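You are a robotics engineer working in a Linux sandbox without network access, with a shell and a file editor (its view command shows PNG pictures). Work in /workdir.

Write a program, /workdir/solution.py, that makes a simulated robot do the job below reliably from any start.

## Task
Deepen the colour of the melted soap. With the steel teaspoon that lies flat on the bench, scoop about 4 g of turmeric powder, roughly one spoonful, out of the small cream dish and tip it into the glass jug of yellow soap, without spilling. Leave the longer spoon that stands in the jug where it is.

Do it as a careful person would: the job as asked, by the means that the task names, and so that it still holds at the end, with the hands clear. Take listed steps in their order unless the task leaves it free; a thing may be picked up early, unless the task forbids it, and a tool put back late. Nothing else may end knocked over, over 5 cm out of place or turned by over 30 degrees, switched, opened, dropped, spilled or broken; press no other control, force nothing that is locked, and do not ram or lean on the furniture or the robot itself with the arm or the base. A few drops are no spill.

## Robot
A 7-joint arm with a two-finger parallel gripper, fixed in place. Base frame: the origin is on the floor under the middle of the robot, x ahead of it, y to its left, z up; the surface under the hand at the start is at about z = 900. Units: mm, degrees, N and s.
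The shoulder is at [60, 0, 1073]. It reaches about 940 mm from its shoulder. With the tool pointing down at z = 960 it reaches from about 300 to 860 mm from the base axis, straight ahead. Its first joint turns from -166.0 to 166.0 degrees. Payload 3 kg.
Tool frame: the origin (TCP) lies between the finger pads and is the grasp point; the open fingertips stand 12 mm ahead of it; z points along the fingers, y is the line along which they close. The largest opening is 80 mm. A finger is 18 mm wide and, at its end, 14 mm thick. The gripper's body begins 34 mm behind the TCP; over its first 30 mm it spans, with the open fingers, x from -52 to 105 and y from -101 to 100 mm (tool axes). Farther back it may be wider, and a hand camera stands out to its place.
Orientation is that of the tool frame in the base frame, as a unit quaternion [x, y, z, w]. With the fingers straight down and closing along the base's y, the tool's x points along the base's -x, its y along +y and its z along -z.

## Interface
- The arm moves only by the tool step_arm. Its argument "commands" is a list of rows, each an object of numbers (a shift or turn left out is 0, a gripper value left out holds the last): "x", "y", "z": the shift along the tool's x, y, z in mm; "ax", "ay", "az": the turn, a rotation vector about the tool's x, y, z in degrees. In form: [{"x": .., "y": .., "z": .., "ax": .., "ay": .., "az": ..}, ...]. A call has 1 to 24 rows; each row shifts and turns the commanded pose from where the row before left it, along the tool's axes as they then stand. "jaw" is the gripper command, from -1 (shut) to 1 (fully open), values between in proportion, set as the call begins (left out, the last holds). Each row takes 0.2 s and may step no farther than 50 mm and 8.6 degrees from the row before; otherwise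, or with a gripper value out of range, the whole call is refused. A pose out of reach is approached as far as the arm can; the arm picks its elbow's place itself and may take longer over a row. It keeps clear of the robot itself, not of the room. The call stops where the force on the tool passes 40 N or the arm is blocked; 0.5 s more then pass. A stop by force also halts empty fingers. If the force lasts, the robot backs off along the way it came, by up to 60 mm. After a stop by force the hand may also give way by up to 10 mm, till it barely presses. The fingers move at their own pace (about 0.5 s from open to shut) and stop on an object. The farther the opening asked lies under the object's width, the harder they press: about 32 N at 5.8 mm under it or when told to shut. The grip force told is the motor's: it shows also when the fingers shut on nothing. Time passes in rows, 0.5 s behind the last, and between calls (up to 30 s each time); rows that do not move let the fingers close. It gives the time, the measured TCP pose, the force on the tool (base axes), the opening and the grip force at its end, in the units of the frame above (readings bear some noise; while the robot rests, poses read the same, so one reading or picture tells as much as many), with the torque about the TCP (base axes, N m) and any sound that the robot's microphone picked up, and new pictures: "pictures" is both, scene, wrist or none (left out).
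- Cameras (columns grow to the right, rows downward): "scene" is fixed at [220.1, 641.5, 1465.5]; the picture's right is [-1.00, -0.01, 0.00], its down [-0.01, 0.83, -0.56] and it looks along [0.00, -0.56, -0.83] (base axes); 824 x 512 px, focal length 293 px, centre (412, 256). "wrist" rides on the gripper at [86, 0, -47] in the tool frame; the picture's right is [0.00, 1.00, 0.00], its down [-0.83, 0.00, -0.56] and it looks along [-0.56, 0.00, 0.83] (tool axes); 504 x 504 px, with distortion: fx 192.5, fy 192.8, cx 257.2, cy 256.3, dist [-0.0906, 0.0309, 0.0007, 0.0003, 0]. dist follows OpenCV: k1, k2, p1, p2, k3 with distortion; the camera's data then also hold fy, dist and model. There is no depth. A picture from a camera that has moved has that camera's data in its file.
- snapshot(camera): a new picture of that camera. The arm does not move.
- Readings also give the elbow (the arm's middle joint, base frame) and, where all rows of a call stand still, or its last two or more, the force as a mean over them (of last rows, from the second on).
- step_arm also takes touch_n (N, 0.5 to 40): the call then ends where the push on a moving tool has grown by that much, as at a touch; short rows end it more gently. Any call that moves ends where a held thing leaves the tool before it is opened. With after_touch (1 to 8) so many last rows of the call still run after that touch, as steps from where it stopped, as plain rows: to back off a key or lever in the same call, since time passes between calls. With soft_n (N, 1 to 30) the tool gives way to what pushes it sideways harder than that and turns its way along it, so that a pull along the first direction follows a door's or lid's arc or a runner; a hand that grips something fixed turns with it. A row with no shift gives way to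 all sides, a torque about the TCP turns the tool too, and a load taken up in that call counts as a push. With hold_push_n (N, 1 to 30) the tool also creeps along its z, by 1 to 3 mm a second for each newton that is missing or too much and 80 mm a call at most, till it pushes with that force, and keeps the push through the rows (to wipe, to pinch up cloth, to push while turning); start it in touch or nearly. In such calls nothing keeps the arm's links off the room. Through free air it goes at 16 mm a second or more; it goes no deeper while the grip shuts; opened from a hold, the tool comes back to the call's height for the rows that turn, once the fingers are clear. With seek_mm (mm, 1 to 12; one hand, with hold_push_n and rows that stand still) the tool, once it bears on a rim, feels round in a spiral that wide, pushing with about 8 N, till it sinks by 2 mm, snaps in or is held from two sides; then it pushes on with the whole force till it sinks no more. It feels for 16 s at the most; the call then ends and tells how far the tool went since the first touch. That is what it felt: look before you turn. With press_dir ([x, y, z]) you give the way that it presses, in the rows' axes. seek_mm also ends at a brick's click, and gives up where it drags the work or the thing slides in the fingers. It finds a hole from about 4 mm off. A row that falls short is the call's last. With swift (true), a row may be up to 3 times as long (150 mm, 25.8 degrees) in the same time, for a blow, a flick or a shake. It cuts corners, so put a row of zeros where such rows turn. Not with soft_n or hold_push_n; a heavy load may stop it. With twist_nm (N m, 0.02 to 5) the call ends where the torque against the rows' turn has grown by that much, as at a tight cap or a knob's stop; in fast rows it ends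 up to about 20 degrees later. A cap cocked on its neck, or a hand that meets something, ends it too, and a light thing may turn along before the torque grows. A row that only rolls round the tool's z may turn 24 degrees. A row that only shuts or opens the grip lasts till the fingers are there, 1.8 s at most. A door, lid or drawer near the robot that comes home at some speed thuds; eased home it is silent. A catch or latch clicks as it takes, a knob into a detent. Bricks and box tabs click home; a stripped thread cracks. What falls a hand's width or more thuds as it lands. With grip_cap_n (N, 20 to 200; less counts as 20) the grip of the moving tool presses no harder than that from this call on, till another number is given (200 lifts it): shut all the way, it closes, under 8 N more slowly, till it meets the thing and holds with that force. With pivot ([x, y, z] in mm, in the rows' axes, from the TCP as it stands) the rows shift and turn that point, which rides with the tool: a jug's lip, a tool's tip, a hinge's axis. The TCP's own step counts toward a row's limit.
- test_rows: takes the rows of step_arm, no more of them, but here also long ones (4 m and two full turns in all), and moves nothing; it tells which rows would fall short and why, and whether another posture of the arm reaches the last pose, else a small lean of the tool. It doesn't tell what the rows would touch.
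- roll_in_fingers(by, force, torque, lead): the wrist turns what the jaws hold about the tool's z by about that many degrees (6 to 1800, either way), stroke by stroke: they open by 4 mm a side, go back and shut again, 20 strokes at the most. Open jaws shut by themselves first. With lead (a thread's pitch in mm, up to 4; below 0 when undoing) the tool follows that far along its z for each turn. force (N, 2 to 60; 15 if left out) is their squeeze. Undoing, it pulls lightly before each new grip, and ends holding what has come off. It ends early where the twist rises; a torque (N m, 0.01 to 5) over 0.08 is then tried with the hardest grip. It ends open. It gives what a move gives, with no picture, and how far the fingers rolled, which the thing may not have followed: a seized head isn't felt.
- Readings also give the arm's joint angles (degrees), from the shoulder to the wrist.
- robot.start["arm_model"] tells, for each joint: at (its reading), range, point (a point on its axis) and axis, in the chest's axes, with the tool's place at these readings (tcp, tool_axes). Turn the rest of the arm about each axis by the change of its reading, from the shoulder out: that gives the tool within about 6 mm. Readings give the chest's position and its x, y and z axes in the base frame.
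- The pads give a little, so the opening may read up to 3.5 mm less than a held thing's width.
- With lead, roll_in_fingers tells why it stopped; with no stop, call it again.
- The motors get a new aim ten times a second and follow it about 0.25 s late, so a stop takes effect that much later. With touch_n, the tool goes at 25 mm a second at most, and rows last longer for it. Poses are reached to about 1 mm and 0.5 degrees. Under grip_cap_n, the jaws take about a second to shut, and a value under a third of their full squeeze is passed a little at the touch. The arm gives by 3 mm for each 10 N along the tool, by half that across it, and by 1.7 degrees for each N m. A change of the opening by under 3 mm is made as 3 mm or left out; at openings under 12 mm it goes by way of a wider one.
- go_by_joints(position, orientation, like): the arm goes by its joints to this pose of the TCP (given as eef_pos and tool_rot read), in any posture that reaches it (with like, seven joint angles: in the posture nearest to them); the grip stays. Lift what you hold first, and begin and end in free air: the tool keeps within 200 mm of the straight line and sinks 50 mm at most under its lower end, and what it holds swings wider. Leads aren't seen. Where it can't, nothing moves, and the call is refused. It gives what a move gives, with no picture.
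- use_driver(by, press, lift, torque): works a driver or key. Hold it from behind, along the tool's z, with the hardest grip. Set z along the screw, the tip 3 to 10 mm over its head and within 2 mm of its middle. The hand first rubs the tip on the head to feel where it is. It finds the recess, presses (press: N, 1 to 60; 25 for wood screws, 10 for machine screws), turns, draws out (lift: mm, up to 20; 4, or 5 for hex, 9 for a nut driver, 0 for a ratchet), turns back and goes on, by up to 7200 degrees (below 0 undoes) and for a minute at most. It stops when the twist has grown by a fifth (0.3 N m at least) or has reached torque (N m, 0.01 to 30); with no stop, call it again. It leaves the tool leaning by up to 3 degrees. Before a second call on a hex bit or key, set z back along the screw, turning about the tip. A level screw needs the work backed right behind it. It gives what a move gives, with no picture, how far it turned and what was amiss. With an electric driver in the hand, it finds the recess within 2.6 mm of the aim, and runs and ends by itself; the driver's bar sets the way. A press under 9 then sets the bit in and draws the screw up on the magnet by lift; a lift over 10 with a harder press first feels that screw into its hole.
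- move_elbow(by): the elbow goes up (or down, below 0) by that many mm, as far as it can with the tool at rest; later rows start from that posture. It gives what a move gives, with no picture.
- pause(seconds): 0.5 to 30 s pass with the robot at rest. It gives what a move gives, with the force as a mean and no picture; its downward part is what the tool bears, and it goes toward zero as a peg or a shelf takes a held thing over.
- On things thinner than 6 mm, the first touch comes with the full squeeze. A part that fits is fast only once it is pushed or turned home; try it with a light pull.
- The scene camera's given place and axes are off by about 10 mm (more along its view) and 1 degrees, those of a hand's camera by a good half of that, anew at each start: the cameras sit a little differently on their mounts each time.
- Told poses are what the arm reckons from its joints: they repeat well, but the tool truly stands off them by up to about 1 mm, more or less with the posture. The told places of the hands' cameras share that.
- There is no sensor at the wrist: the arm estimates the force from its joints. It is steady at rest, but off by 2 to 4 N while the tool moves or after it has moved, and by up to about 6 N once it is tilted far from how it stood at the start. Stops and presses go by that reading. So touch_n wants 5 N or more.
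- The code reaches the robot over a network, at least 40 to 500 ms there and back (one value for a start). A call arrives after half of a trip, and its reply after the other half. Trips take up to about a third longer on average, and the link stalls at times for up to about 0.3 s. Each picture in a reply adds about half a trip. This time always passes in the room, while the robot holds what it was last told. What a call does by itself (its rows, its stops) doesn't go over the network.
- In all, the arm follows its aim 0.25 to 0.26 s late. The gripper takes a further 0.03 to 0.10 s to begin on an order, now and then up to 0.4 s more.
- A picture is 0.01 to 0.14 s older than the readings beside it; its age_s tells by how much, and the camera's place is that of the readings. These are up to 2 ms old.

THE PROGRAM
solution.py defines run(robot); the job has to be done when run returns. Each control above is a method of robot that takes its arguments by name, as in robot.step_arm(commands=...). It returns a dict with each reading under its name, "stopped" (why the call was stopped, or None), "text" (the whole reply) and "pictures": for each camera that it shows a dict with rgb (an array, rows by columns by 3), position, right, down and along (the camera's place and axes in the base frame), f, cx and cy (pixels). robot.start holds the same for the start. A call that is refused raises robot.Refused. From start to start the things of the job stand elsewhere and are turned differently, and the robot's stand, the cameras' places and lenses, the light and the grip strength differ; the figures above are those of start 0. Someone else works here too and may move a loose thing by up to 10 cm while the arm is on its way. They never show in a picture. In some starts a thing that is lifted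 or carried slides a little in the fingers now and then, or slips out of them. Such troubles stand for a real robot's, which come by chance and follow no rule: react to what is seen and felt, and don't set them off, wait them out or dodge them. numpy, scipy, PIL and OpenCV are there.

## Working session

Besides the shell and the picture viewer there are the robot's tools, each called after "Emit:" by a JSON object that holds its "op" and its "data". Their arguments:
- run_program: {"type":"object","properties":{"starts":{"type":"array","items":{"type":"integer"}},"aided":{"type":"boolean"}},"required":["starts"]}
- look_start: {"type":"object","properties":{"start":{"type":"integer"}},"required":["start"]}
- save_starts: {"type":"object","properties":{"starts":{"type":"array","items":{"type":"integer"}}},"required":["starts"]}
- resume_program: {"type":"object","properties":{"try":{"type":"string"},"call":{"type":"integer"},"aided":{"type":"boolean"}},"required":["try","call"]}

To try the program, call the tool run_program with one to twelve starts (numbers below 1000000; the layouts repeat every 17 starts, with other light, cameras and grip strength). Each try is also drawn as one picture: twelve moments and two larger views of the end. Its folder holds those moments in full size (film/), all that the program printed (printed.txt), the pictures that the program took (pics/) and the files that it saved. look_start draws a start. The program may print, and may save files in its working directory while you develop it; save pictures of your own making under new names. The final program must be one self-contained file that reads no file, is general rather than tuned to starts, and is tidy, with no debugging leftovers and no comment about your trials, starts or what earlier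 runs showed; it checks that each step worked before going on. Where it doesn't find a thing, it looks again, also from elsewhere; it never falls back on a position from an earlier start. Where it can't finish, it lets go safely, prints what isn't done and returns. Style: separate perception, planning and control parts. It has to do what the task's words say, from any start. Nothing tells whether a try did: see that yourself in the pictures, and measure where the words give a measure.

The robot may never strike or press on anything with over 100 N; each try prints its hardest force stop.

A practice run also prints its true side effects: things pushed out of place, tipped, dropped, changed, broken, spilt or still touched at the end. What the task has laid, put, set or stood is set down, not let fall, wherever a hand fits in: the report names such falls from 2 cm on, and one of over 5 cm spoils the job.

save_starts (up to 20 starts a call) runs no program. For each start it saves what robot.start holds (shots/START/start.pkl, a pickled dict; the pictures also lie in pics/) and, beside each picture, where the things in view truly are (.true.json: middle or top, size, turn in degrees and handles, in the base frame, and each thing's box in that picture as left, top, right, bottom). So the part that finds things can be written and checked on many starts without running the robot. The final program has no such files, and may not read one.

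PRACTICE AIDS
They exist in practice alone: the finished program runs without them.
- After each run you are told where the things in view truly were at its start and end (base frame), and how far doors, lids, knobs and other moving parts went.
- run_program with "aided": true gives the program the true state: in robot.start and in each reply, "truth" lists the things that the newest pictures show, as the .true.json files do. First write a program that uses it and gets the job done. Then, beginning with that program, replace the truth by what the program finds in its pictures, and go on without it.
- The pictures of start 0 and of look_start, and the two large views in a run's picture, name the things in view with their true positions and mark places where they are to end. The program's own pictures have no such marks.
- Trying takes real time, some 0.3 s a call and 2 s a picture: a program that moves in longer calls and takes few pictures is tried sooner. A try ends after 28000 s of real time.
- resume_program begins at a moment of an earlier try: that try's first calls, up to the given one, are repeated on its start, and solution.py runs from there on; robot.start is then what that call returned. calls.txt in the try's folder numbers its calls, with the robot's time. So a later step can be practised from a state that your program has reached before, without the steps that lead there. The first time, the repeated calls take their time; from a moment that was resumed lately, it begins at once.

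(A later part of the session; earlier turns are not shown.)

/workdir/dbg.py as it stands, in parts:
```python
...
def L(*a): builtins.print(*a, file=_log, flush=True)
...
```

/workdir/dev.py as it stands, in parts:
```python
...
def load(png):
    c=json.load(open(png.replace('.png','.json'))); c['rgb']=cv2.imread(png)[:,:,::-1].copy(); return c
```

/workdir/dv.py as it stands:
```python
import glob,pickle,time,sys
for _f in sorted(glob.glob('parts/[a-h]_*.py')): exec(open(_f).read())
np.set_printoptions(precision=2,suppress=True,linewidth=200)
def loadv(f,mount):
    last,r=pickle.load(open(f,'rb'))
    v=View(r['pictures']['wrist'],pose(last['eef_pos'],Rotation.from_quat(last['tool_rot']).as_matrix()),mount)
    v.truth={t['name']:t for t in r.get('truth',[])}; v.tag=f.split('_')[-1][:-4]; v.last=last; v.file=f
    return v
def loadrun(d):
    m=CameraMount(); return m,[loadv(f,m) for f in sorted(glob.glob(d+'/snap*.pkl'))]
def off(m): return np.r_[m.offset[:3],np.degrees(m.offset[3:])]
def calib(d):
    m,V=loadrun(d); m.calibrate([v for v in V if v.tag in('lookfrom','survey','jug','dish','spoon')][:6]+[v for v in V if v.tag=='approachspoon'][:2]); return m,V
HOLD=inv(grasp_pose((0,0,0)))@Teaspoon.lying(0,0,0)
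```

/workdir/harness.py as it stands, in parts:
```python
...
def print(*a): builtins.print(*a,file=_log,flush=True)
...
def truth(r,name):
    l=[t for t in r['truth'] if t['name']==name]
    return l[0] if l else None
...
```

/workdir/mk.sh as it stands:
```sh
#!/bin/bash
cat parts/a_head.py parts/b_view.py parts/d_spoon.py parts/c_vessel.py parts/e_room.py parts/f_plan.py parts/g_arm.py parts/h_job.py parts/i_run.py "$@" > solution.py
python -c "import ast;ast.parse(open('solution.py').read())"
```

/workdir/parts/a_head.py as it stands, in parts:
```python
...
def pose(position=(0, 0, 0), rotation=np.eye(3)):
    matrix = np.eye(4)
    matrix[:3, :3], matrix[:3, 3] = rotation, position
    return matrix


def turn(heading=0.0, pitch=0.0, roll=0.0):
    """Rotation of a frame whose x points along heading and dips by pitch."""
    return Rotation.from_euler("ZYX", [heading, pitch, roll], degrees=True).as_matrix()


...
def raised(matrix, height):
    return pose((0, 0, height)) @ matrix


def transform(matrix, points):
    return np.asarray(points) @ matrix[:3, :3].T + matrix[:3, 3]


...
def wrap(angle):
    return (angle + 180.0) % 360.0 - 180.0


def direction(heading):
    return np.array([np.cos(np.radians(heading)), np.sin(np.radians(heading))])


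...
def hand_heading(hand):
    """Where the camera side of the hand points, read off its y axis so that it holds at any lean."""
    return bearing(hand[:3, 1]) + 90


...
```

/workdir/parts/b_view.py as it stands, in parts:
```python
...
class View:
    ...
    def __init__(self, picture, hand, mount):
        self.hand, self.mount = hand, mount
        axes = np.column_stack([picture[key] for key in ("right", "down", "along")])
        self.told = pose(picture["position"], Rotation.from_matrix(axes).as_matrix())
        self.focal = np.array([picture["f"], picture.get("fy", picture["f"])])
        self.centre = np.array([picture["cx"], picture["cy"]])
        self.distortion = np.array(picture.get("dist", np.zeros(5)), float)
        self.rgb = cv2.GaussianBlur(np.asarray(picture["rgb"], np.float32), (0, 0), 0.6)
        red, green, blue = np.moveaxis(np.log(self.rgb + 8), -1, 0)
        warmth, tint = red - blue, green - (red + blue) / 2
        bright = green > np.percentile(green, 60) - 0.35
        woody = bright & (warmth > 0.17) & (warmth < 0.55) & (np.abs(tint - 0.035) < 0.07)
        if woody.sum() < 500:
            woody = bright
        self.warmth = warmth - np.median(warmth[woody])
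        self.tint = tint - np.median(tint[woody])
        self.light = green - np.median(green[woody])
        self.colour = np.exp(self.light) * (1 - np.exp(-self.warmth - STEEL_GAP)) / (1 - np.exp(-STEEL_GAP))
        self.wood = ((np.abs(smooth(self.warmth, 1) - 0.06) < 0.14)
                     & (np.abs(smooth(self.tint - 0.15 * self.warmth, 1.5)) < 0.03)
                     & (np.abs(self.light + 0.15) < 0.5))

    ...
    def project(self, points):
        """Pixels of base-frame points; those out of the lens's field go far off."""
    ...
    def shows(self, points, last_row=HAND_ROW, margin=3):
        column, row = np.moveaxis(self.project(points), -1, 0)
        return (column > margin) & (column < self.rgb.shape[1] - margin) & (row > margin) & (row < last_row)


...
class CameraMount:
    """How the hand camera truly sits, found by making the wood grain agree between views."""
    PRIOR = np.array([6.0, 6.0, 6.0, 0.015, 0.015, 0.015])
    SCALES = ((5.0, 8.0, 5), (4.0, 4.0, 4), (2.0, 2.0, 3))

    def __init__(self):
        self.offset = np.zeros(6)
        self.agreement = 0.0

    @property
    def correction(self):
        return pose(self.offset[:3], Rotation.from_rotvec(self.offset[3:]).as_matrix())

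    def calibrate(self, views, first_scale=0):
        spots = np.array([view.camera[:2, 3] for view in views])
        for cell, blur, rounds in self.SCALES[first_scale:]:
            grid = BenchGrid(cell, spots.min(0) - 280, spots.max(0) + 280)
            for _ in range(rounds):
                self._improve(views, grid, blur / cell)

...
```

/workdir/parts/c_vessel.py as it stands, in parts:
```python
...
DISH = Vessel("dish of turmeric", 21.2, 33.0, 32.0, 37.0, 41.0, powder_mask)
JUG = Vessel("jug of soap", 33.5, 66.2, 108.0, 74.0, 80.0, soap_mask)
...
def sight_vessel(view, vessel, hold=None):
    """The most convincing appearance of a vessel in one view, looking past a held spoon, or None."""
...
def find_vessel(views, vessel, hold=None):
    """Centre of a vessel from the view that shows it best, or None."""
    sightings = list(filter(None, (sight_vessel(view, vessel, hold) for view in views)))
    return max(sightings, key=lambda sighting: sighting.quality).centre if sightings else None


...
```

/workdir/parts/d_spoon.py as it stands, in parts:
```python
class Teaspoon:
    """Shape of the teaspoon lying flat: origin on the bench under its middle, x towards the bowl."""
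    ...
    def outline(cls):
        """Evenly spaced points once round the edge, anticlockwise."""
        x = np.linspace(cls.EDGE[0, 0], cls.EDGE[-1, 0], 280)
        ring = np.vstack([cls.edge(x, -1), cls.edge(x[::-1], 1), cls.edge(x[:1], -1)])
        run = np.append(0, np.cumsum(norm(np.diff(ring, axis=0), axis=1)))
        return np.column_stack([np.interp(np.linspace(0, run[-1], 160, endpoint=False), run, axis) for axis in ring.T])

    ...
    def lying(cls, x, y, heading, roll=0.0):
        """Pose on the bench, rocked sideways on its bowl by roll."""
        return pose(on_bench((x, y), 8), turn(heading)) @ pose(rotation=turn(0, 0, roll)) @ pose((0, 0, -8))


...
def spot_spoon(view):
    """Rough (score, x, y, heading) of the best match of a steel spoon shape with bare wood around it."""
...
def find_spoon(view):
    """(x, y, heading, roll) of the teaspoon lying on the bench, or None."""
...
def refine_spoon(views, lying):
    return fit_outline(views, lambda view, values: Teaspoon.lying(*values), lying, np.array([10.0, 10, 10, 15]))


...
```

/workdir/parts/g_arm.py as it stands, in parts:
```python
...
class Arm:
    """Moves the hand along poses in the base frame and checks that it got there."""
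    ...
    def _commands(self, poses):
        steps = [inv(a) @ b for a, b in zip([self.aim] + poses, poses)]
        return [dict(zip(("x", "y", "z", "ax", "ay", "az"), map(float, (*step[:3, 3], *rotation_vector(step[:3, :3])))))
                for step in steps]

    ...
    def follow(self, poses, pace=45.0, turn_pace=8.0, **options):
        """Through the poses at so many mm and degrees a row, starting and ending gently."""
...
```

```bash
cd /workdir && grep NOGO runs/016_start47/log.txt | cut -c1-460
```

```text
   NOGO 8 twist 275->389 would fall short: row 8 (row 8: joint 1, 7 at its end (1 is at the shoulder); short by 28.0 mm and 0.0 degrees; another posture of the arm reaches the last pose)
   NOGO 12 twist 28->285 would fall short: row 1 (row 1: the arm would meet the robot's body; short by 22.0 mm and 0.0 degrees; another posture of the arm reaches the last pose)
   NOGO 12 twist 28->275 would fall short: row 1 (row 1: the arm would meet the robot's body; short by 22.0 mm and 0.0 degrees; another posture of the arm reaches the last pose)
   NOGO 12 twist 28->265 would fall short: row 1 (row 1: the arm would meet the robot's body; short by 22.0 mm and 0.0 degrees; another posture of the arm reaches the last pose)
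   NOGO 12 twist 28->295 would fall short: row 1 (row 1: the arm would meet the robot's body; short by 22.0 mm and 0.0 degrees; another posture of the arm reaches the last pose)
   NOGO 12 twist 28->255 would fall short: row 1 (row 1: the arm would meet the robot's body; short by 22.0 mm and 0.0 degrees; another posture of the arm reaches the last pose)
   NOGO 12 twist 28->245 would fall short: row 1, 6 (row 1: the arm would meet the robot's body; short by 22.0 mm and 0.0 degrees; another posture of the arm reaches the last pose)
   NOGO 12 twist 28->236 would fall short: row 1, 6, 7 (row 1: the arm would meet the robot's body; short by 22.0 mm and 0.0 degrees; another posture of the arm reaches the last pose)
   NOGO 12 twist 28->306 would fall short: row 1 (row 1: the arm would meet the robot's body; short by 22.0 mm and 0.0 degrees; another posture of the arm reaches the last pose)
   NOGO 12 twist 28->226 would fall short: row 1, 6, 7, 12 (row 1: the arm would meet the robot's body; short by 22.0 mm and 0.0 degrees; no clear posture reaches the last pose from here; it does with the tool turned by [7.0, -28.0, 8.0] degrees about the base axes)
   NOGO 12 twist 28->198 would fall short: row 1, 5, 6, 7, 8, 12 (row 1: the arm would meet the robot's body; short by 22.0 mm and 0.0 degrees; no clear posture reaches the last pose from here; it does with the tool turned by [29.0, -8.0, 0.0] degrees about the base axes)
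   NOGO 12 twist 28->217 would fall short: row 1, 6, 7, 8, 12 (row 1: the arm would meet the robot's body; short by 22.0 mm and 0.0 degrees; no clear posture reaches the last pose from here; it does with the tool turned by [30.0, 2.0, 0.0] degrees about the base axes)
   NOGO 12 twist 28->316 would fall short: row 1 (row 1: the arm would meet the robot's body; short by 22.0 mm and 0.0 degrees; another posture of the arm reaches the last pose)
   NOGO 12 twist 28->208 would fall short: row 1, 5, 6, 7, 8, 12 (row 1: the arm would meet the robot's body; short by 22.0 mm and 0.0 degrees; no clear posture reaches the last pose from here; it does with the tool turned by [30.0, -3.0, 0.0] degrees about the base axes)
   NOGO 12 twist 28->189 would fall short: row 1, 5, 6, 7, 8, 12 (row 1: the arm would meet the robot's body; short by 22.0 mm and 0.0 degrees; no clear posture reaches the last pose from here; it does with the tool turned by [27.0, -13.0, 0.0] degrees about the base axes)
   NOGO 12 twist 28->180 would fall short: row 1, 5, 6, 7, 8, 12 (row 1: the arm would meet the robot's body; short by 22.0 mm and 0.0 degrees; no clear posture reaches the last pose from here; it does with the tool turned by [24.0, -17.0, 0.0] degrees about the base axes)
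   NOGO 12 twist 28->171 would fall short: row 1, 5, 6, 7, 8, 12 (row 1: the arm would meet the robot's body; short by 22.0 mm and 0.0 degrees; no clear posture reaches the last pose from here; it does with the tool turned by [21.0, -21.0, 0.0] degrees about the base axes)
```

```bash
cd /workdir && cat > t12.py <<'EOF'
import pickle,glob,sys,numpy as np
for f in sorted(glob.glob(sys.argv[1]+'/snap*.pkl')):
    last,r=pickle.load(open(f,'rb'))
    print(f.split('/')[-1],last['eef_pos'],last['joint angles'],last['elbow'])
EOF
python t12.py runs/016_start47; python -c "
import pickle
s=pickle.load(open('shots/13/start.pkl','rb'))
for j in s['arm_model'].items(): print(j)
"; cat runs/011_*/printed.txt | head -60 | cut -c1-250; ls runs
```

```text
snap00_lookfrom.pkl [581.3, 139.6, 1200.1] [14.9, 6.5, 0.1, 89.0, -0.1, 99.4, 0.2] [174.0, 30.0, 1377.9]
snap01_lookfrom.pkl [407.0, 414.0, 1200.8] [33.3, 6.7, 18.1, 89.1, -1.8, 99.2, 1.3] [141.9, 84.1, 1377.9]
snap02_lookfrom.pkl [106.4, 537.8, 1199.2] [52.3, 8.1, 35.8, 88.8, -4.0, 99.8, 3.5] [90.1, 117.0, 1375.9]
snap03_lookfrom.pkl [320.5, 450.3, 1140.5] [39.1, -8.0, 24.5, 117.4, -12.2, 70.1, -87.6] [61.9, 46.0, 1396.0]
snap04_approachspoon.pkl [69.7, 489.7, 1029.9] [17.1, -29.8, 67.1, 138.2, 44.8, 52.4, 118.3] [-86.0, 34.9, 1363.0]
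snap05_approachspoon.pkl [71.8, 488.4, 944.7] [2.2, -25.8, 87.1, 141.8, 52.6, 40.5, 112.7] [-77.0, 76.9, 1358.8]
('at', [4.22, -33.76, 4.59, 125.97, 2.55, 87.7, 7.93])
('range', [[-164.0, 164.0], [-99.0, 99.0], [-164.0, 164.0], [6.0, 174.0], [-164.0, 164.0], [-33.0, 179.0], [-209.0, 119.0]])
('point', [[60.0, 0.0, 0.0], [60.0, 0.0, 0.0], [-115.1, -12.9, 262.7], [-47.4, -1.3, 308.4], [335.4, 55.8, 375.4], [335.4, 55.8, 375.4], [422.5, 67.9, 268.4]])
('axis', [[0.0, 0.0, 1.0], [-0.0737, 0.9973, 0.0], [-0.5541, -0.0409, 0.8314], [-0.1398, 0.9892, -0.0445], [0.9896, 0.138, -0.0401], [-0.1381, 0.9904, 0.0001], [0.0, 0.0001, -1.0]])
('slides', [False, False, False, False, False, False, False])
('tcp', [422.5, 68.0, 168.4])
('tool_axes', [[-1.0, -0.0002, 0.0], [-0.0002, 1.0, 0.0001], [0.0, 0.0001, -1.0]])
002_start0
003_start0
004_start0
004_start10
005_start11
005_start17
005_start3
005_start5
005_start7
005_start9
006_start10
007_start0
007_start10
007_start11
008_start3
009_start9
010_start1
010_start12
010_start16
010_start9
011_start9
012_start1
012_start16
013_start26
013_start28
014_start34
014_start36
014_start37
014_start38
014_start39
014_start40
014_start41
014_start42
015_start34
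015_start37
015_start39
015_start41
015_start43
015_start44
015_start46
015_start47
015_start48
015_start49
016_start47
```

View /workdir/runs/016_start47/film.png

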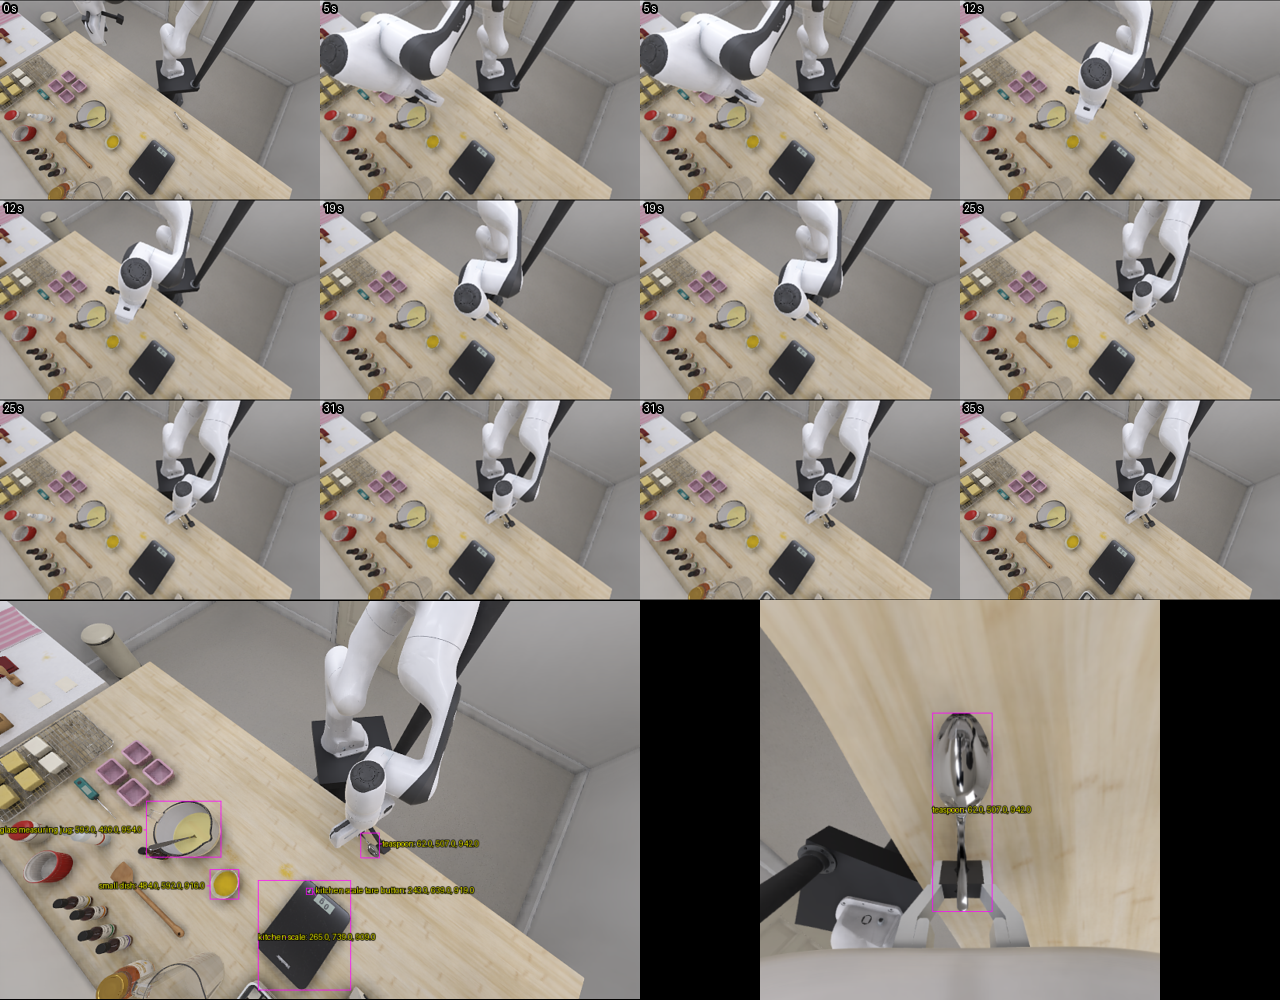

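```bash
cd /workdir && cat > e4.py <<'EOF'

def run(robot):
    arm = Arm(robot)
    def show(tag): L(tag, arm.reading['eef_pos'], arm.reading['joint angles'], arm.reading['elbow'], f'twist {arm.twist:.0f}')
    def test(tag, poses): L(tag, robot.test_rows(commands=arm._commands(poses))['text'][:300])
    show('start')
    for h in (2, 10, 22, 60, 120): test(f'up {h}', [raised(arm.aim, h)])
    test('zero', [arm.aim])
    test('turn', [arm.aim @ pose(rotation=turn(-8))])
    test('turn+', [arm.aim @ pose(rotation=turn(8))])
    test('many', [raised(arm.aim, h) for h in range(5, 60, 5)])
    L(arm.follow([raised(arm.aim, 22)], 12)); show('after rise')
    for h in (2, 10, 22, 60, 120): test(f'up {h}', [raised(arm.aim, h)])
    L(arm.follow([raised(arm.aim, 100)], 25)); show('after rise')
    for h in (2, 10, 22, 60, 120): test(f'up {h}', [raised(arm.aim, h)])
EOF
./mk.sh dbg.py e4.py
```

```text
(no output)
```

Emit:
{"op": "resume_program", "data": {"try": "016_start47", "call": 23, "aided": true}}

```text
start 47: the program ran to its end; ended at 38 s after 21 calls; force stops 0; side effects: teaspoon is still touched; picture: runs/017_start47/film.png
truly, at the start (base frame, mm): teaspoon middle [62.0, 508.0, 907.0], turned 117.0 degrees; small dish middle [484.0, 592.0, 916.0], turned 62.0 degrees; glass measuring jug middle [593.0, 426.0, 954.0], turned 151.0 degrees
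truly, at the end (base frame, mm): teaspoon middle [62.0, 507.0, 1040.0], turned 117.0 degrees; small dish middle [484.0, 592.0, 916.0], turned 62.0 degrees; glass measuring jug middle [593.0, 426.0, 954.0], turned 151.0 degrees; kitchen scale tare button middle [243.0, 639.0, 919.0], slid to -0.0 (shut 0.0, open 2.0); kitchen scale middle [265.0, 739.0, 909.0], turned -45.0 degrees
truly, parts that move: spray button slides from 0 (shut) to 6 (open) mm: -0 at the start, -0 to -0 on the way, -0 at the end; kitchen scale tare button slides from 0 (shut) to 2 (open) mm: -0 at the start, -0 to -0 on the way, -0 at the end
```

```bash
cd /workdir && cut -c1-330 runs/017_start47/log.txt
```

```text
start [71.7, 487.2, 949.6] [3.8, -25.9, 85.2, 141.9, 52.0, 41.1, 113.1] [-77.0, 73.0, 1359.9] twist 29
up 2 every row is in reach
up 10 every row is in reach
up 22 every row is in reach
up 60 every row is in reach
up 120 would fall short: row 1 (row 1: the arm would meet the robot's body; short by 22.0 mm and 0.0 degrees; another posture of the arm reaches the last pose)
zero every row is in reach
turn every row is in reach
turn+ every row is in reach
many every row is in reach
   step t34.5 n4 [ 71.7 487.2 971.6] err [-0.4  0.6 -0.2] o 6.1 F [0.6, -0.7, -1.4]   
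True
after rise [71.3, 487.8, 971.4] [8.8, -26.4, 79.0, 141.3, 49.2, 43.8, 115.3] [-76.9, 61.0, 1363.1] twist 29
up 2 every row is in reach
up 10 every row is in reach
up 22 every row is in reach
up 60 every row is in reach
up 120 would fall short: row 1 (row 1: the arm would meet the robot's body; short by 45.0 mm and 0.0 degrees; another posture of the arm reaches the last pose)
   SHORT t37.1 n6 [  71.7  487.2 1071.6] err [  0.3   0.7 -23.9] o 6.1 F [1.6, 1.5, -0.6]   's body; short by 16.0 mm and 0.0 degrees) joints allow a turn about the tool's z of: [0.0, -350.0] chest position: [-0.0, -0.0, 1072.9] chest axes: [[1.0, 0.0, 0.0], [0.0, 1.0, 0.0], [0.0, 0.0, 1.0]]
False
after rise [72.0, 487.9, 1047.7] [18.0, -31.8, 64.5, 137.1, 44.6, 55.9, 118.6] [-92.8, 29.1, 1360.0] twist 29
up 2 every row is in reach
up 10 would fall short: row 1 (row 1: the arm would meet the robot's body; short by 10.0 mm and 0.0 degrees; another posture of the arm reaches the last pose)
up 22 would fall short: row 1 (row 1: the arm would meet the robot's body; short by 22.0 mm and 0.0 degrees; another posture of the arm reaches the last pose)
up 60 would fall short: row 1 (row 1: the arm would meet the robot's body; short by 60.0 mm and 0.0 degrees; another posture of the arm reaches the last pose)
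up 120 would fall short: row 1 (row 1: the arm would meet the robot's body; short by 120.0 mm and 0.0 degrees; another posture of the arm reaches the last pose)
```

```bash
cd /workdir && cat > t13.py <<'EOF'
exec(open('dv.py').read())
import matplotlib; matplotlib.use('Agg'); import matplotlib.pyplot as plt
D=sorted(glob.glob('runs/014_start*'))+['runs/015_start%d'%s for s in (43,44,46,47,48,49)]+sorted(glob.glob('runs/012_start*'))
fig,ax=plt.subplots(4,4,figsize=(16,11))
for a,d in zip(ax.ravel(),D):
    m,V=loadrun(d); H=[]
    for v in V:
        r,g,b=np.moveaxis(np.log(v.rgb[:392]+8),-1,0); u=r-b
        br=g>np.percentile(g,60)-0.35
        h=ndimage.gaussian_filter1d(np.histogram(u[br],np.arange(-.2,.7,.01))[0]/br.sum(),1.5)
        a.plot(np.arange(-.2,.7,.01)[:-1],h,'r' if v.tag=='lookfrom' else 'b',lw=.6)
    a.set_title(d[5:])
plt.tight_layout(); plt.savefig('v/a.png',dpi=75)
EOF
python t13.py; grep -h -B3 -A1 "RAISED Dropped" runs/01[45]_start*/log.txt | grep -E "step|SHORT|grip" | cut -c1-150 | head -40
```

```text
   step t29.0 n5 [ -4.  490.4 950. ] err [ 0.1 -0.5  0.2] o 6.5 F [-0.2, 0.1, -2.3]  
   SHORT t30.5 n19 [172.1 395.2 979.9] err [-155.9   89.2   -9.1] o 0.0 F [0.1, 0.9, -0.8] stopped in row 4: the held thing left the tool; the command
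   step t32.8 n8 [  16.2  484.4 1120. ] err [-0.2 -0.9  0.5] o 0.0 F [0.1, 0.1, -1.7]  
   step t27.5 n1 [ 99.9 499.2 914.9] err [0.6 0.7 0.1] o 6.5 F [-1.3, 1.9, 3.2]   
grip True 6.5
   SHORT t29.1 n5 [ 99.9 499.2 950. ] err [ 0.5  0.2 -2.2] o 0.0 F [-0.8, 0.0, 0.5]  stopped in row 5: the held thing left the tool; the commanded pos
   step t31.7 n9 [ 100.4  499.4 1120. ] err [-0.5 -0.5  0.3] o 0.0 F [-0.8, -1.0, 1.9]   
   step t44.1 n5 [ 99.  501.1 950. ] err [ 0.  -0.  -0.3] o 6.5 F [-0.6, -0.2, 2.2] in [22.2  0.2 12.5]  
   SHORT t46.3 n8 [123.6 344.2 979.9] err [-1.9 20.3 -3.9] o 0.0 F [-2.7, -0.4, 1.4]  stopped in row 7: the held thing left the tool; the commanded po
   step t48.7 n8 [ 121.7  364.5 1120. ] err [ 0.9 -0.4 -0.1] o 0.0 F [-2.3, 0.3, 0.0]   
   step t78.2 n1 [109.3 421.6 914.9] err [ 0.1 -0.4  0.7] o 6.2 F [-1.9, -0.5, 0.8]   
grip True 6.2
   SHORT t80.0 n5 [109.3 421.6 950. ] err [ 0.2 -0.4  0.9] o 0.0 F [-1.2, 0.8, -0.2]  stopped in row 5: the held thing left the tool; the commanded po
   step t82.6 n9 [ 109.5  421.2 1120. ] err [ 0.3 -0.4  0.1] o 0.0 F [-2.5, 0.0, 0.0]   
   step t26.9 n1 [ -3.8 490.3 914.9] err [ 0.1 -0.3  0.2] o 6.5 F [0.2, 0.5, 1.6]   
grip True 6.5
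   SHORT t28.5 n5 [ -3.8 490.3 950. ] err [ 0.1  0.1 -0.1] o 0.0 F [0.8, -0.1, -0.8]  stopped in row 5: the held thing left the tool; the commanded po
   step t31.0 n9 [  -3.7  490.4 1120. ] err [ 0.   0.2 -0.5] o 0.0 F [-0.2, -1.0, -0.4]   
   step t42.9 n5 [ -2.3 484.2 950. ] err [-0.1 -0.4 -0.2] o 6.5 F [-0.7, -1.7, -1.3] in [22.7 -0.3 12.8]  
   SHORT t45.6 n19 [172.1 395.2 979.9] err [-91.6  58.5  -5.9] o 0.0 F [0.1, -0.5, -0.6]  stopped in row 9: the held thing left the tool; the commande
   step t47.9 n8 [  80.5  453.7 1120. ] err [ 0.1 -0.6  0.4] o 0.0 F [0.7, -0.7, -1.4]   
   step t32.1 n5 [ 71.5 594.2 950. ] err [-0.  -0.2 -0.1] o 6.2 F [-0.4, 1.5, -1.5] in [20.9  0.2 12.5]  
   SHORT t35.5 n24 [326.  324.1 979.9] err [-118.5  178.7   88.5] o 0.0 F [0.2, 1.7, -1.7]  stopped in row 11: the held thing left the tool; the comma
   step t37.3 n5 [ 207.5  502.8 1120. ] err [ 0.  -0.4  0.1] o 0.0 F [-0.4, 1.3, -0.3]   Traceback (most recent call last):
  File "/workdir/t13.py", line 2, in <module>
    import matplotlib; matplotlib.use('Agg'); import matplotlib.pyplot as plt
    ^^^^^^^^^^^^^^^^^
ModuleNotFoundError: No module named 'matplotlib'
```

View /workdir/v/a.png

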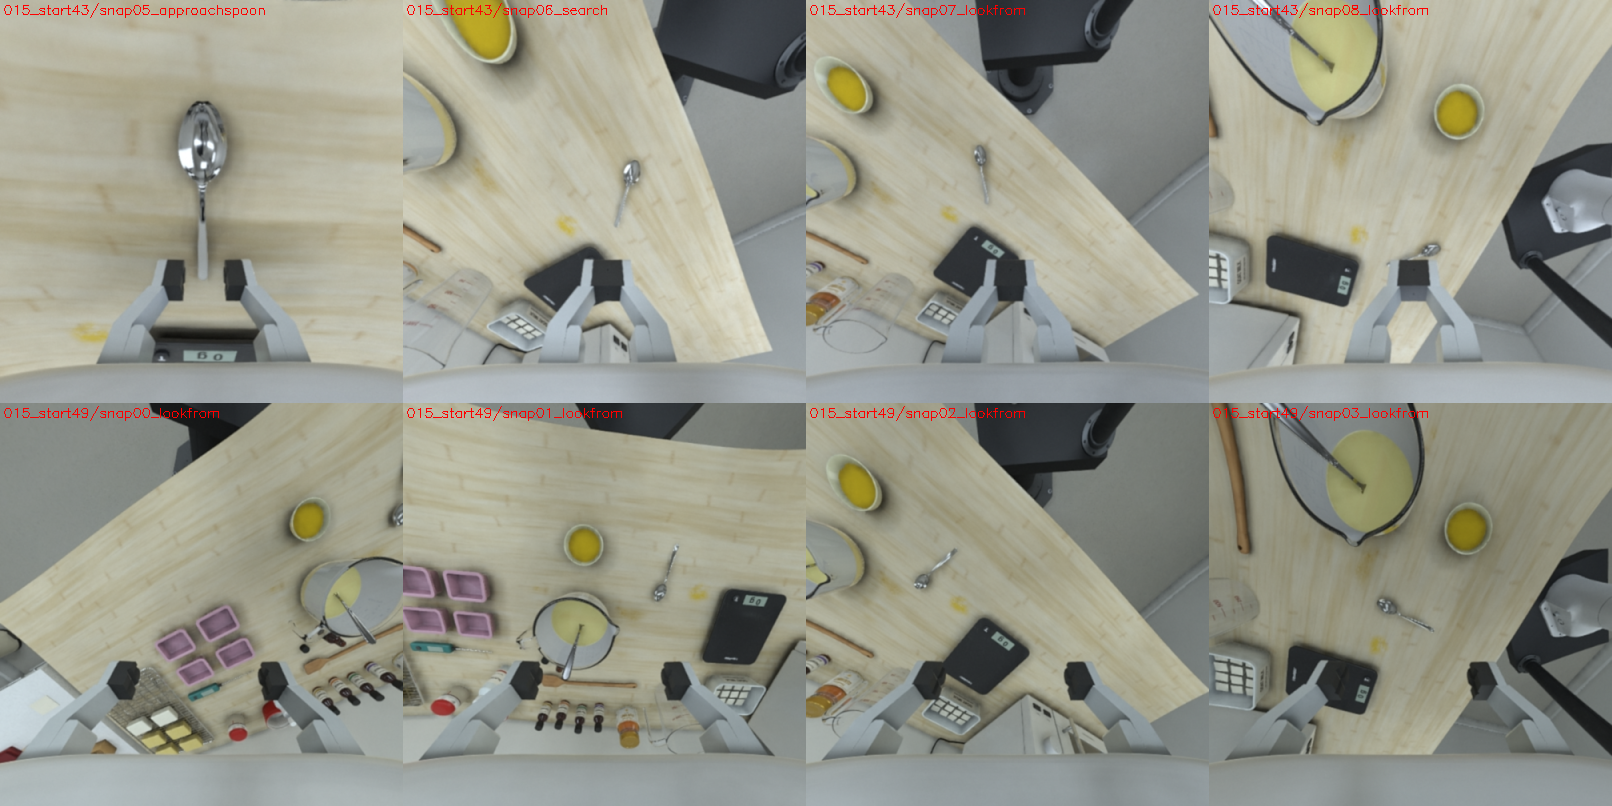

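```bash
cd /workdir && cat > t13.py <<'EOF'
exec(open('dv.py').read())
D=sorted(glob.glob('runs/014_start*'))+['runs/015_start%d'%s for s in (43,44,46,47,48,49)]+sorted(glob.glob('runs/012_start*'))
def wm(u):
    edges=np.arange(-.4,.8,.01)
    h=ndimage.gaussian_filter1d(np.histogram(u,edges)[0]/u.size,2)
    pk=[(edges[i]+.005,h[max(i-5,0):i+6].sum()) for i in range(1,len(h)-1) if h[i]>=h[i-1] and h[i]>h[i+1] and h[max(i-5,0):i+6].sum()>.04]
    return pk
for d in D:
    m,V=loadrun(d); out=[]
    for v in V[:12]:
        r,g,b=np.moveaxis(np.log(v.rgb[:296]+8),-1,0); u=r-b
        br=g>np.percentile(g,60)-0.35
        out.append(v.tag[:1]+v.tag[-1]+':'+','.join('%d/%d'%(100*a,100*b) for a,b in wm(u[br])))
    print(d[5:],' '.join(out))
EOF
python t13.py
```

```text
014_start34 lm:11/40,24/46 lm:13/14,24/72 lm:12/31,24/52 lm:5/7,10/6,24/66,47/6 an:12/13,24/64 an:24/66 hh:24/70 sp:24/63 hg:7/15,23/60,47/5 pr:7/16,23/58,53/4 ln:24/71 sh:12/20,24/62
014_start36 lm:8/47,21/42 lm:8/33,20/54 lm:7/47,21/41 lm:1/11,8/15,21/58,43/6 an:19/77 an:20/75 an:8/4,20/73 an:8/5,20/70 an:20/75 an:8/5,20/70 an:20/75 hh:20/71
014_start37 lm:4/32,18/56 lm:6/11,18/73 lm:6/32,18/51 lm:0/12,18/68,40/5 an:6/16,18/67 an:6/6,18/73 hh:-1/9,4/10,18/66 sp:-1/8,4/9,18/68 hg:2/17,17/59,41/5 pr:2/19,17/59,47/5 pr:2/19,17/59,49/5 pr:2/19,17/59,52/5
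014_start38 lm:5/38,19/51 lm:6/23,18/63 lm:7/38,19/47 lm:0/13,18/63,39/6 an:7/6,19/70 an:18/73 sh:7/15,19/65 an:7/5,19/73 an:-3/7,18/68 an:7/5,19/73 an:-3/7,18/68 hh:18/75
014_start39 lm:17/46,30/44 lm:17/33,30/57 lm:16/48,30/41 lm:9/14,17/13,30/59,52/5 an:16/45,31/42 an:17/38,30/50 hh:30/72 sp:30/74 hg:9/17,29/58,53/5 pr:9/19,29/56,58/5 ln:17/44,30/45 sh:6/8,17/57,30/27
014_start40 lm:12/37,25/49 lm:12/22,25/63 lm:12/40,25/45 lm:5/11,12/8,25/62,47/6 an:13/27,24/53 an:12/11,24/65 hh:12/5,25/72 sp:25/76 hg:6/22,24/48,47/4 pr:6/24,24/49,52/4 ln:12/14,24/61 sh:12/29,24/54
014_start41 lm:2/31,15/56 lm:5/10,15/74 lm:4/30,16/54 lm:-2/10,16/68,38/7 an:4/23,17/60 an:4/11,17/69 sh:4/18,16/64 an:4/22,17/63 an:4/11,17/66 an:4/22,17/63 an:4/11,17/66 hh:1/4,15/76
014_start42 lm:10/4,17/11,28/69 lm:16/37,29/49 lm:17/57,29/28 lm:7/5,16/8,28/70 an:16/47,29/38 an:17/45,29/37 hh:28/69 sp:29/69 hg:10/17,28/58,51/4 pr:10/19,28/58 ln:17/47,29/36 sh:16/43,29/43
015_start43 lm:-2/36,11/53 lm:-2/19,11/68 lm:-2/39,11/48 lm:-8/11,-2/9,11/65,32/7 an:-2/21,11/61 an:11/77 sh:-1/21,11/61 lm:-2/39,11/48 lm:-8/11,-3/11,11/65,32/7 lm:-6/9,11/64,33/5 lm:-2/20,11/68 lm:-2/38,11/47
015_start44 lm:13/29,26/58 lm:14/9,26/75 lm:13/31,26/52 lm:7/14,25/62,48/6 an:13/16,26/60 an:13/4,26/69 hh:12/4,25/75 sp:25/75 hg:8/28,25/46,49/5
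015_start46 lm:14/30,27/54 lm:16/10,27/72 lm:15/31,28/53 lm:8/6,28/70,50/7 an:13/17,28/65 an:7/6,14/4,28/70 hh:27/73 sp:27/73 hg:11/27,27/49,49/4
015_start47 lm:7/37,21/50 lm:8/28,20/58 lm:8/39,21/47 lm:2/8,8/10,21/65,42/6 an:9/31,21/52 an:9/18,21/63
015_start48 lm:9/44,23/47 lm:9/32,22/57 lm:9/49,23/41 lm:3/15,9/16,23/59,44/5 an:9/25,22/56 an:23/73 hh:22/70 sp:22/73 hg:5/18,22/58,46/5
015_start49 lm:0/30,13/57 lm:1/9,13/75 lm:1/31,13/52 lm:-5/12,13/64,35/7 lm:-1/9,13/64,34/4 lm:0/13,13/67 lm:0/34,12/48 lm:0/56,13/37 lm:0/65,14/19 lm:-8/4,0/55,13/29
012_start1 lm:14/31,27/56 lm:15/11,26/72 lm:14/31,26/52 lm:7/6,14/4,27/69,50/7 an:26/82 an:25/83 hh:27/66 sp:27/65 hg:9/26,26/47,50/5 sh:9/6,26/70 hg:9/26,26/47,50/5 sh:9/6,26/70
012_start16 lm:12/46,25/43 lm:13/34,25/56 lm:13/48,25/39 lm:5/10,13/15,25/58,46/6 an:13/7,25/73 an:27/77 hh:12/4,25/76 sp:25/78 hg:7/30,24/44,47/5 pr:7/31,24/45,53/5 ln:27/76 sh:13/17,25/67
```

```bash
cd /workdir && python - <<'EOF'
import re
p='parts/b_view.py'; s=open(p).read()
old=s[s.index("        woody = bright & (warmth > 0.17)"):s.index("        self.warmth = warmth - np.median")]
new='''        woody = bright & (np.abs(warmth - mount.wood_warmth(warmth[:self.FINGER_ROW][bright[:self.FINGER_ROW]])) < 0.08)
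        if woody.sum() < 500:
            woody = bright
'''
s=s.replace(old,new)
s=s.replace('''        self.agreement = 0.0

    @property
    def correction''','''        self.agreement = 0.0
        self.tally = np.zeros(len(self.WARMTHS) - 1)

    def wood_warmth(self, pixels):
        """Of the colours that fill much of the pictures so far, the wood is the warmest."""
        self.tally += np.histogram(pixels, self.WARMTHS)[0]
        density = ndimage.gaussian_filter1d(self.tally, 3, mode="constant")
        peaks = (density == ndimage.maximum_filter1d(density, 5)) & (density > 0.35 * density.max())
        return self.WARMTHS[:-1][peaks][-1] + 0.015

    @property
    def correction''')
s=s.replace('''    SCALES = ((5.0''','''    WARMTHS = np.arange(-0.6, 1.0, 0.01)
    SCALES = ((5.0''')
open(p,'w').write(s)
EOF
cat > t14.py <<'EOF'
exec(open('dv.py').read())
from multiprocessing import Pool
def one(d):
    m,V=calib(d); out=[]
    for v in V:
        if v.tag not in('lookfrom','approachspoon','search') or 'teaspoon' not in v.truth: continue
        t=v.truth['teaspoon']; c=np.array(t['centre']); 
        vis=v.shows(transform(Teaspoon.lying(c[0],c[1],t['yaw']),Teaspoon.outline()),296).all()
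        mt=spot_spoon(v)
        if mt is None: out.append('MISS' if vis else '.'); continue
        l,q=refine_spoon([v],(*mt[1:],0)); e=norm(l[:2]-c[:2])
        out.append('%s%.2f/%.2f/%.0f'%('' if e<8 and abs(wrap(l[2]-t['yaw']))<8 else 'BAD',mt[0],q,e))
    S=[v for v in V if v.tag=='lookfrom'][:4]
    t=S[1].truth; dish=find_vessel(S,DISH); jug=find_vessel(S,JUG); y=t['glass measuring jug']['yaw']
    return d[5:]+' agr%.2f '%m.agreement+' '.join(out)+' | %s %s'%(dish-t['small dish']['centre'][:2],jug-t['glass measuring jug']['centre'][:2]-20.5*direction(y))
D=sorted(glob.glob('runs/014_start*'))+['runs/015_start%d'%s for s in (43,44,46,47,48,49)]+sorted(glob.glob('runs/012_start*')) if len(sys.argv)<2 else sys.argv[1:]
with Pool(4) as p:
    for r in p.map(one,D): print(r)
EOF
nproc; time python t14.py
```

```text
2
014_start34 agr0.93 BAD0.66/0.46/842 0.91/0.99/5 0.93/1.00/5 0.88/1.00/6 0.98/0.91/4 0.99/0.96/4 0.98/0.98/4 | [-3.97  2.48] [-2.59  1.39]
014_start36 agr0.93 . 0.91/0.98/2 0.95/0.97/2 0.78/0.97/1 0.99/0.97/1 0.67/0.62/1 0.98/0.99/1 0.98/1.00/1 0.98/0.98/1 0.99/1.00/1 0.99/1.00/2 0.97/1.00/2 | [-0.53 -0.71] [ 0.59 -1.42]
014_start37 agr0.95 . 0.92/1.00/2 0.89/1.00/2 0.82/1.00/1 0.92/0.99/1 0.97/0.98/2 0.90/0.99/2 | [-0.06 -0.2 ] [ 0.46 -0.37]
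014_start38 agr0.97 . 0.91/0.99/1 0.94/1.00/1 0.83/1.00/2 0.97/0.99/1 BAD0.52/0.48/15 0.97/0.99/2 0.98/0.99/2 0.96/0.94/2 0.99/0.97/1 0.96/0.92/1 0.96/1.00/2 | [1.31 0.99] [ 3.12 -0.09]
014_start39 agr0.97 . 0.72/0.93/1 0.84/0.94/1 0.80/0.86/1 0.89/0.99/1 0.89/0.97/1 0.86/0.96/2 | [1.1  0.83] [ 2.38 -0.71]
014_start40 agr0.90 . 0.52/0.71/1 0.91/0.96/3 0.58/0.78/2 0.99/0.99/2 0.99/0.98/2 0.98/0.96/2 | [ 1.83 -0.56] [ 2.96 -1.49]
014_start41 agr0.96 . . 0.86/1.00/2 0.61/0.97/2 0.98/1.00/2 0.99/0.98/2 0.96/1.00/2 0.98/1.00/2 0.98/0.99/2 0.98/1.00/1 0.99/0.95/2 0.96/1.00/2 | [ 1.09 -0.38] [ 1.05 -2.35]
014_start42 agr0.94 BAD0.74/0.58/602 BAD0.79/0.51/632 0.91/1.00/1 0.79/0.91/1 0.84/0.91/1 0.80/0.89/1 0.84/0.90/1 | [ 0.09 -2.31] [-1.88 -3.17]
015_start43 agr0.96 . 0.75/1.00/1 0.87/1.00/1 0.84/0.93/2 0.98/0.96/1 0.98/0.94/1 0.96/0.97/2 0.91/1.00/2 0.55/0.78/2 0.95/1.00/2 0.90/1.00/2 . 0.82/0.99/3 0.56/0.85/2 . BAD0.52/0.43/984 . | [-1.44  0.  ] [-1.69 -1.09]
015_start44 agr0.88 BAD0.57/0.66/1033 BAD0.52/0.80/861 0.93/0.97/1 . 0.97/0.94/1 0.99/0.97/1 | [-0.13 -0.66] [ 1.64 -2.17]
015_start46 agr0.96 . 0.92/0.94/2 0.96/0.93/2 0.90/0.96/2 0.97/0.95/1 0.99/0.72/1 | [ 0.76 -0.84] [ 1.44 -2.63]
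015_start47 agr0.90 BAD0.56/0.44/685 0.84/0.96/3 0.89/0.99/2 0.77/0.97/4 0.96/1.00/1 0.98/0.96/1 | [-0.03  1.65] [ 0.73 -0.88]
015_start48 agr0.93 . 0.81/1.00/1 0.80/0.94/2 0.51/0.74/1 0.99/0.99/2 0.99/0.93/1 | [-1.5   0.29] [-0.93 -2.04]
015_start49 agr0.97 . 0.86/1.00/2 0.96/1.00/2 0.92/1.00/2 0.93/1.00/2 BAD0.54/0.50/16 0.90/1.00/3 . BAD0.57/0.00/1411 . | [ 1.5 -0.6] [ 2.19 -1.93]
012_start1 agr0.93 0.90/0.96/0 0.96/0.95/1 0.90/0.91/2 0.96/0.99/1 0.98/0.94/1 0.96/0.94/2 MISS MISS MISS MISS MISS | [1.55 1.39] [0.63 0.1 ]
012_start16 agr0.89 . 0.82/0.96/2 0.86/0.92/3 0.67/0.81/6 0.97/0.97/2 0.98/0.96/1 0.95/0.99/2 | [0.95 0.55] [ 1.32 -0.01]
real	0m19.104s
user	0m35.659s
sys	0m2.056s
```

```bash
cd /workdir && grep -E "survey|approach_spoon|look 5" runs/014_start34/log.txt runs/012_start16/log.txt; cat > t15.py <<'EOF'
exec(open('dv.py').read())
ims=[]
for d,idx in (('runs/014_start34',0),('runs/014_start42',0),('runs/014_start42',1),('runs/015_start44',0),('runs/015_start44',1),('runs/015_start47',0)):
    m,V=calib(d); v=V[idx]; mt=spot_spoon(v); l,q=refine_spoon([v],(*mt[1:],0))
    print(d,off(m),l)
    im=v.rgb.astype(np.uint8)[:,:,::-1].copy()
    cv2.polylines(im,[v.project(transform(Teaspoon.lying(*l),Teaspoon.outline())).round().astype(np.int32)],True,(0,0,255))
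    ims.append(im[:400])
cv2.imwrite('v/a.png',np.vstack([np.hstack(ims[:3]),np.hstack(ims[3:])]))
EOF
python t15.py
```

```text
runs/014_start34/log.txt:survey spoon [ 87.1 576.5 286.5  -1.2] dish [368.9 632.4] jug [537.4 401.4] stir 42 mount [ -0.7   2.8 -10.9  -0.2  -0.   -0.2] 0.94
runs/014_start34/log.txt:  look 5 approachspoon ('teasp', [92.0, 574.0, 907.0], -75.0, 0) ('small', [373.0, 630.0, 916.0], 153.0, 0)
runs/014_start34/log.txt:approach_spoon True [ 88.5 575.3 285.5  -1.5] mount [ -0.6   2.6 -11.   -0.3  -0.   -0.2]
runs/012_start16/log.txt:survey spoon [132.9 678.7 192.5   0.4] dish [369.9 376.6] jug [576.3 505.9] stir 42 mount [ 3.6 -0.7 -6.5  0.1  0.7  0. ] 0.89
runs/012_start16/log.txt:  look 5 approachspoon ('teasp', [127.0, 680.0, 907.0], -167.0, 0) ('small', [369.0, 376.0, 916.0], 54.0, 0)
runs/012_start16/log.txt:approach_spoon True [128.4 680.1 192.9  -3. ] mount [ 3.5 -0.7 -6.5  0.   0.7  0. ]
runs/014_start34 [ -0.65   2.59 -11.03  -0.29  -0.02  -0.16] [675.02 -33.99 129.66 -50.07]
runs/014_start42 [-0.62  0.01 -4.66 -0.48  0.4   0.75] [939.18 312.18  22.45 -49.83]
runs/014_start42 [-0.62  0.01 -4.66 -0.48  0.4   0.75] [966.64 282.54 181.73  66.16]
runs/015_start44 [ 0.01 -4.02  6.55 -0.35 -0.06 -0.31] [863.36  30.04 308.55  -0.93]
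runs/015_start44 [ 0.01 -4.02  6.55 -0.35 -0.06 -0.31] [810.29 319.54 312.68  11.62]
runs/015_start47 [ 2.4  -3.62 -7.53  0.19  0.03  0.34] [726.34 673.25  53.77  -2.27]
```

View /workdir/v/a.png

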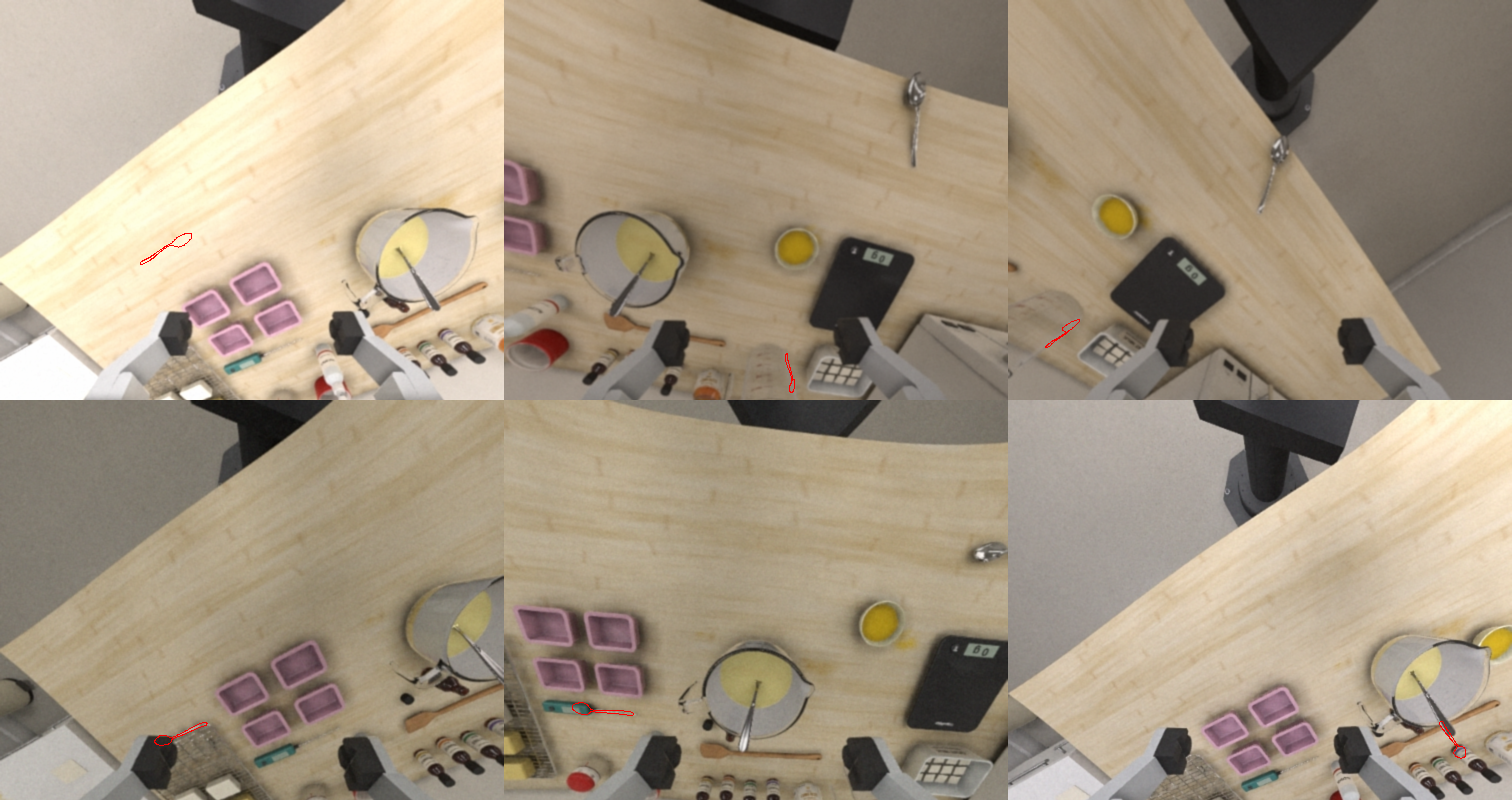

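```bash
cd /workdir && cat > t15.py <<'EOF'
exec(open('dv.py').read())
for d in ('runs/014_start34','runs/015_start34'):
    m,V=calib(d); print(off(m))
    for v in V[:6]:
        t=v.truth; l=find_spoon(v); s=sight_vessel(v,DISH)
        print(v.tag,'%.0f'%hand_heading(v.hand),None if l is None else l[:2]-t['teaspoon']['centre'][:2], None if s is None else s.centre-t['small dish']['centre'][:2],'clip %.2f'%(v.rgb[:296].max(-1)>250).mean(), np.median(v.rgb[v.wood],0), t.get('teaspoon',{}).get('centre'))
import json
for s in (0,):
    for f in glob.glob(f'shots/{s}/pics/*.true.json'): print([(t['name'],t['centre']) for t in json.load(open(f))['things'][:4]])
EOF
python t15.py
```

```text
[ -0.65   2.59 -11.03  -0.29  -0.02  -0.16]
lookfrom 195 None None clip 0.34 [244.18 220.15 186.67] [92.0, 574.0, 907.0]
lookfrom 230 [-4.21  1.67] [-3.71  2.3 ] clip 0.14 [224.41 202.34 172.17] [92.0, 574.0, 907.0]
lookfrom 265 [-4.03  2.54] [-3.54  2.55] clip 0.14 [238.74 215.48 182.59] [92.0, 574.0, 907.0]
lookfrom -25 [-5.15  2.68] [-3.97  2.48] clip 0.21 [241.41 217.79 185.11] [92.0, 574.0, 907.0]
approachspoon -73 [-3.46  1.81] None clip 0.00 [219.02 197.44 167.  ] [92.0, 574.0, 907.0]
approachspoon -74 [-3.47  1.16] None clip 0.01 [219.21 196.25 163.27] [92.0, 574.0, 907.0]
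[ -0.74   2.65 -10.94  -0.28  -0.02  -0.16]
lookfrom 195 None None clip 0.34 [244.16 220.1  186.6 ] [92.0, 574.0, 907.0]
lookfrom 230 [-3.9   1.66] [-3.75  2.35] clip 0.14 [224.41 202.33 172.16] [92.0, 574.0, 907.0]
lookfrom 265 [-3.95  2.71] [-3.49  2.73] clip 0.14 [238.73 215.47 182.56] [92.0, 574.0, 907.0]
lookfrom -25 [-4.93  2.87] [-3.97  2.51] clip 0.21 [241.39 217.73 185.07] [92.0, 574.0, 907.0]
approachspoon -73 [-3.38  1.88] None clip 0.00 [219.07 197.52 167.12] [92.0, 574.0, 907.0]
approachspoon -74 [-3.49  1.28] None clip 0.01 [219.41 196.44 163.55] [92.0, 574.0, 907.0]
[('teaspoon', [92.0, 574.0, 907.0]), ('small dish', [373.0, 630.0, 916.0]), ('glass measuring jug', [558.0, 390.0, 954.0]), ('stirring spoon', [567.0, 425.0, 965.0])]
[('teaspoon', [92.0, 574.0, 907.0]), ('small dish', [373.0, 630.0, 916.0]), ('glass measuring jug', [558.0, 390.0, 954.0]), ('stirring spoon', [567.0, 425.0, 965.0])]
```

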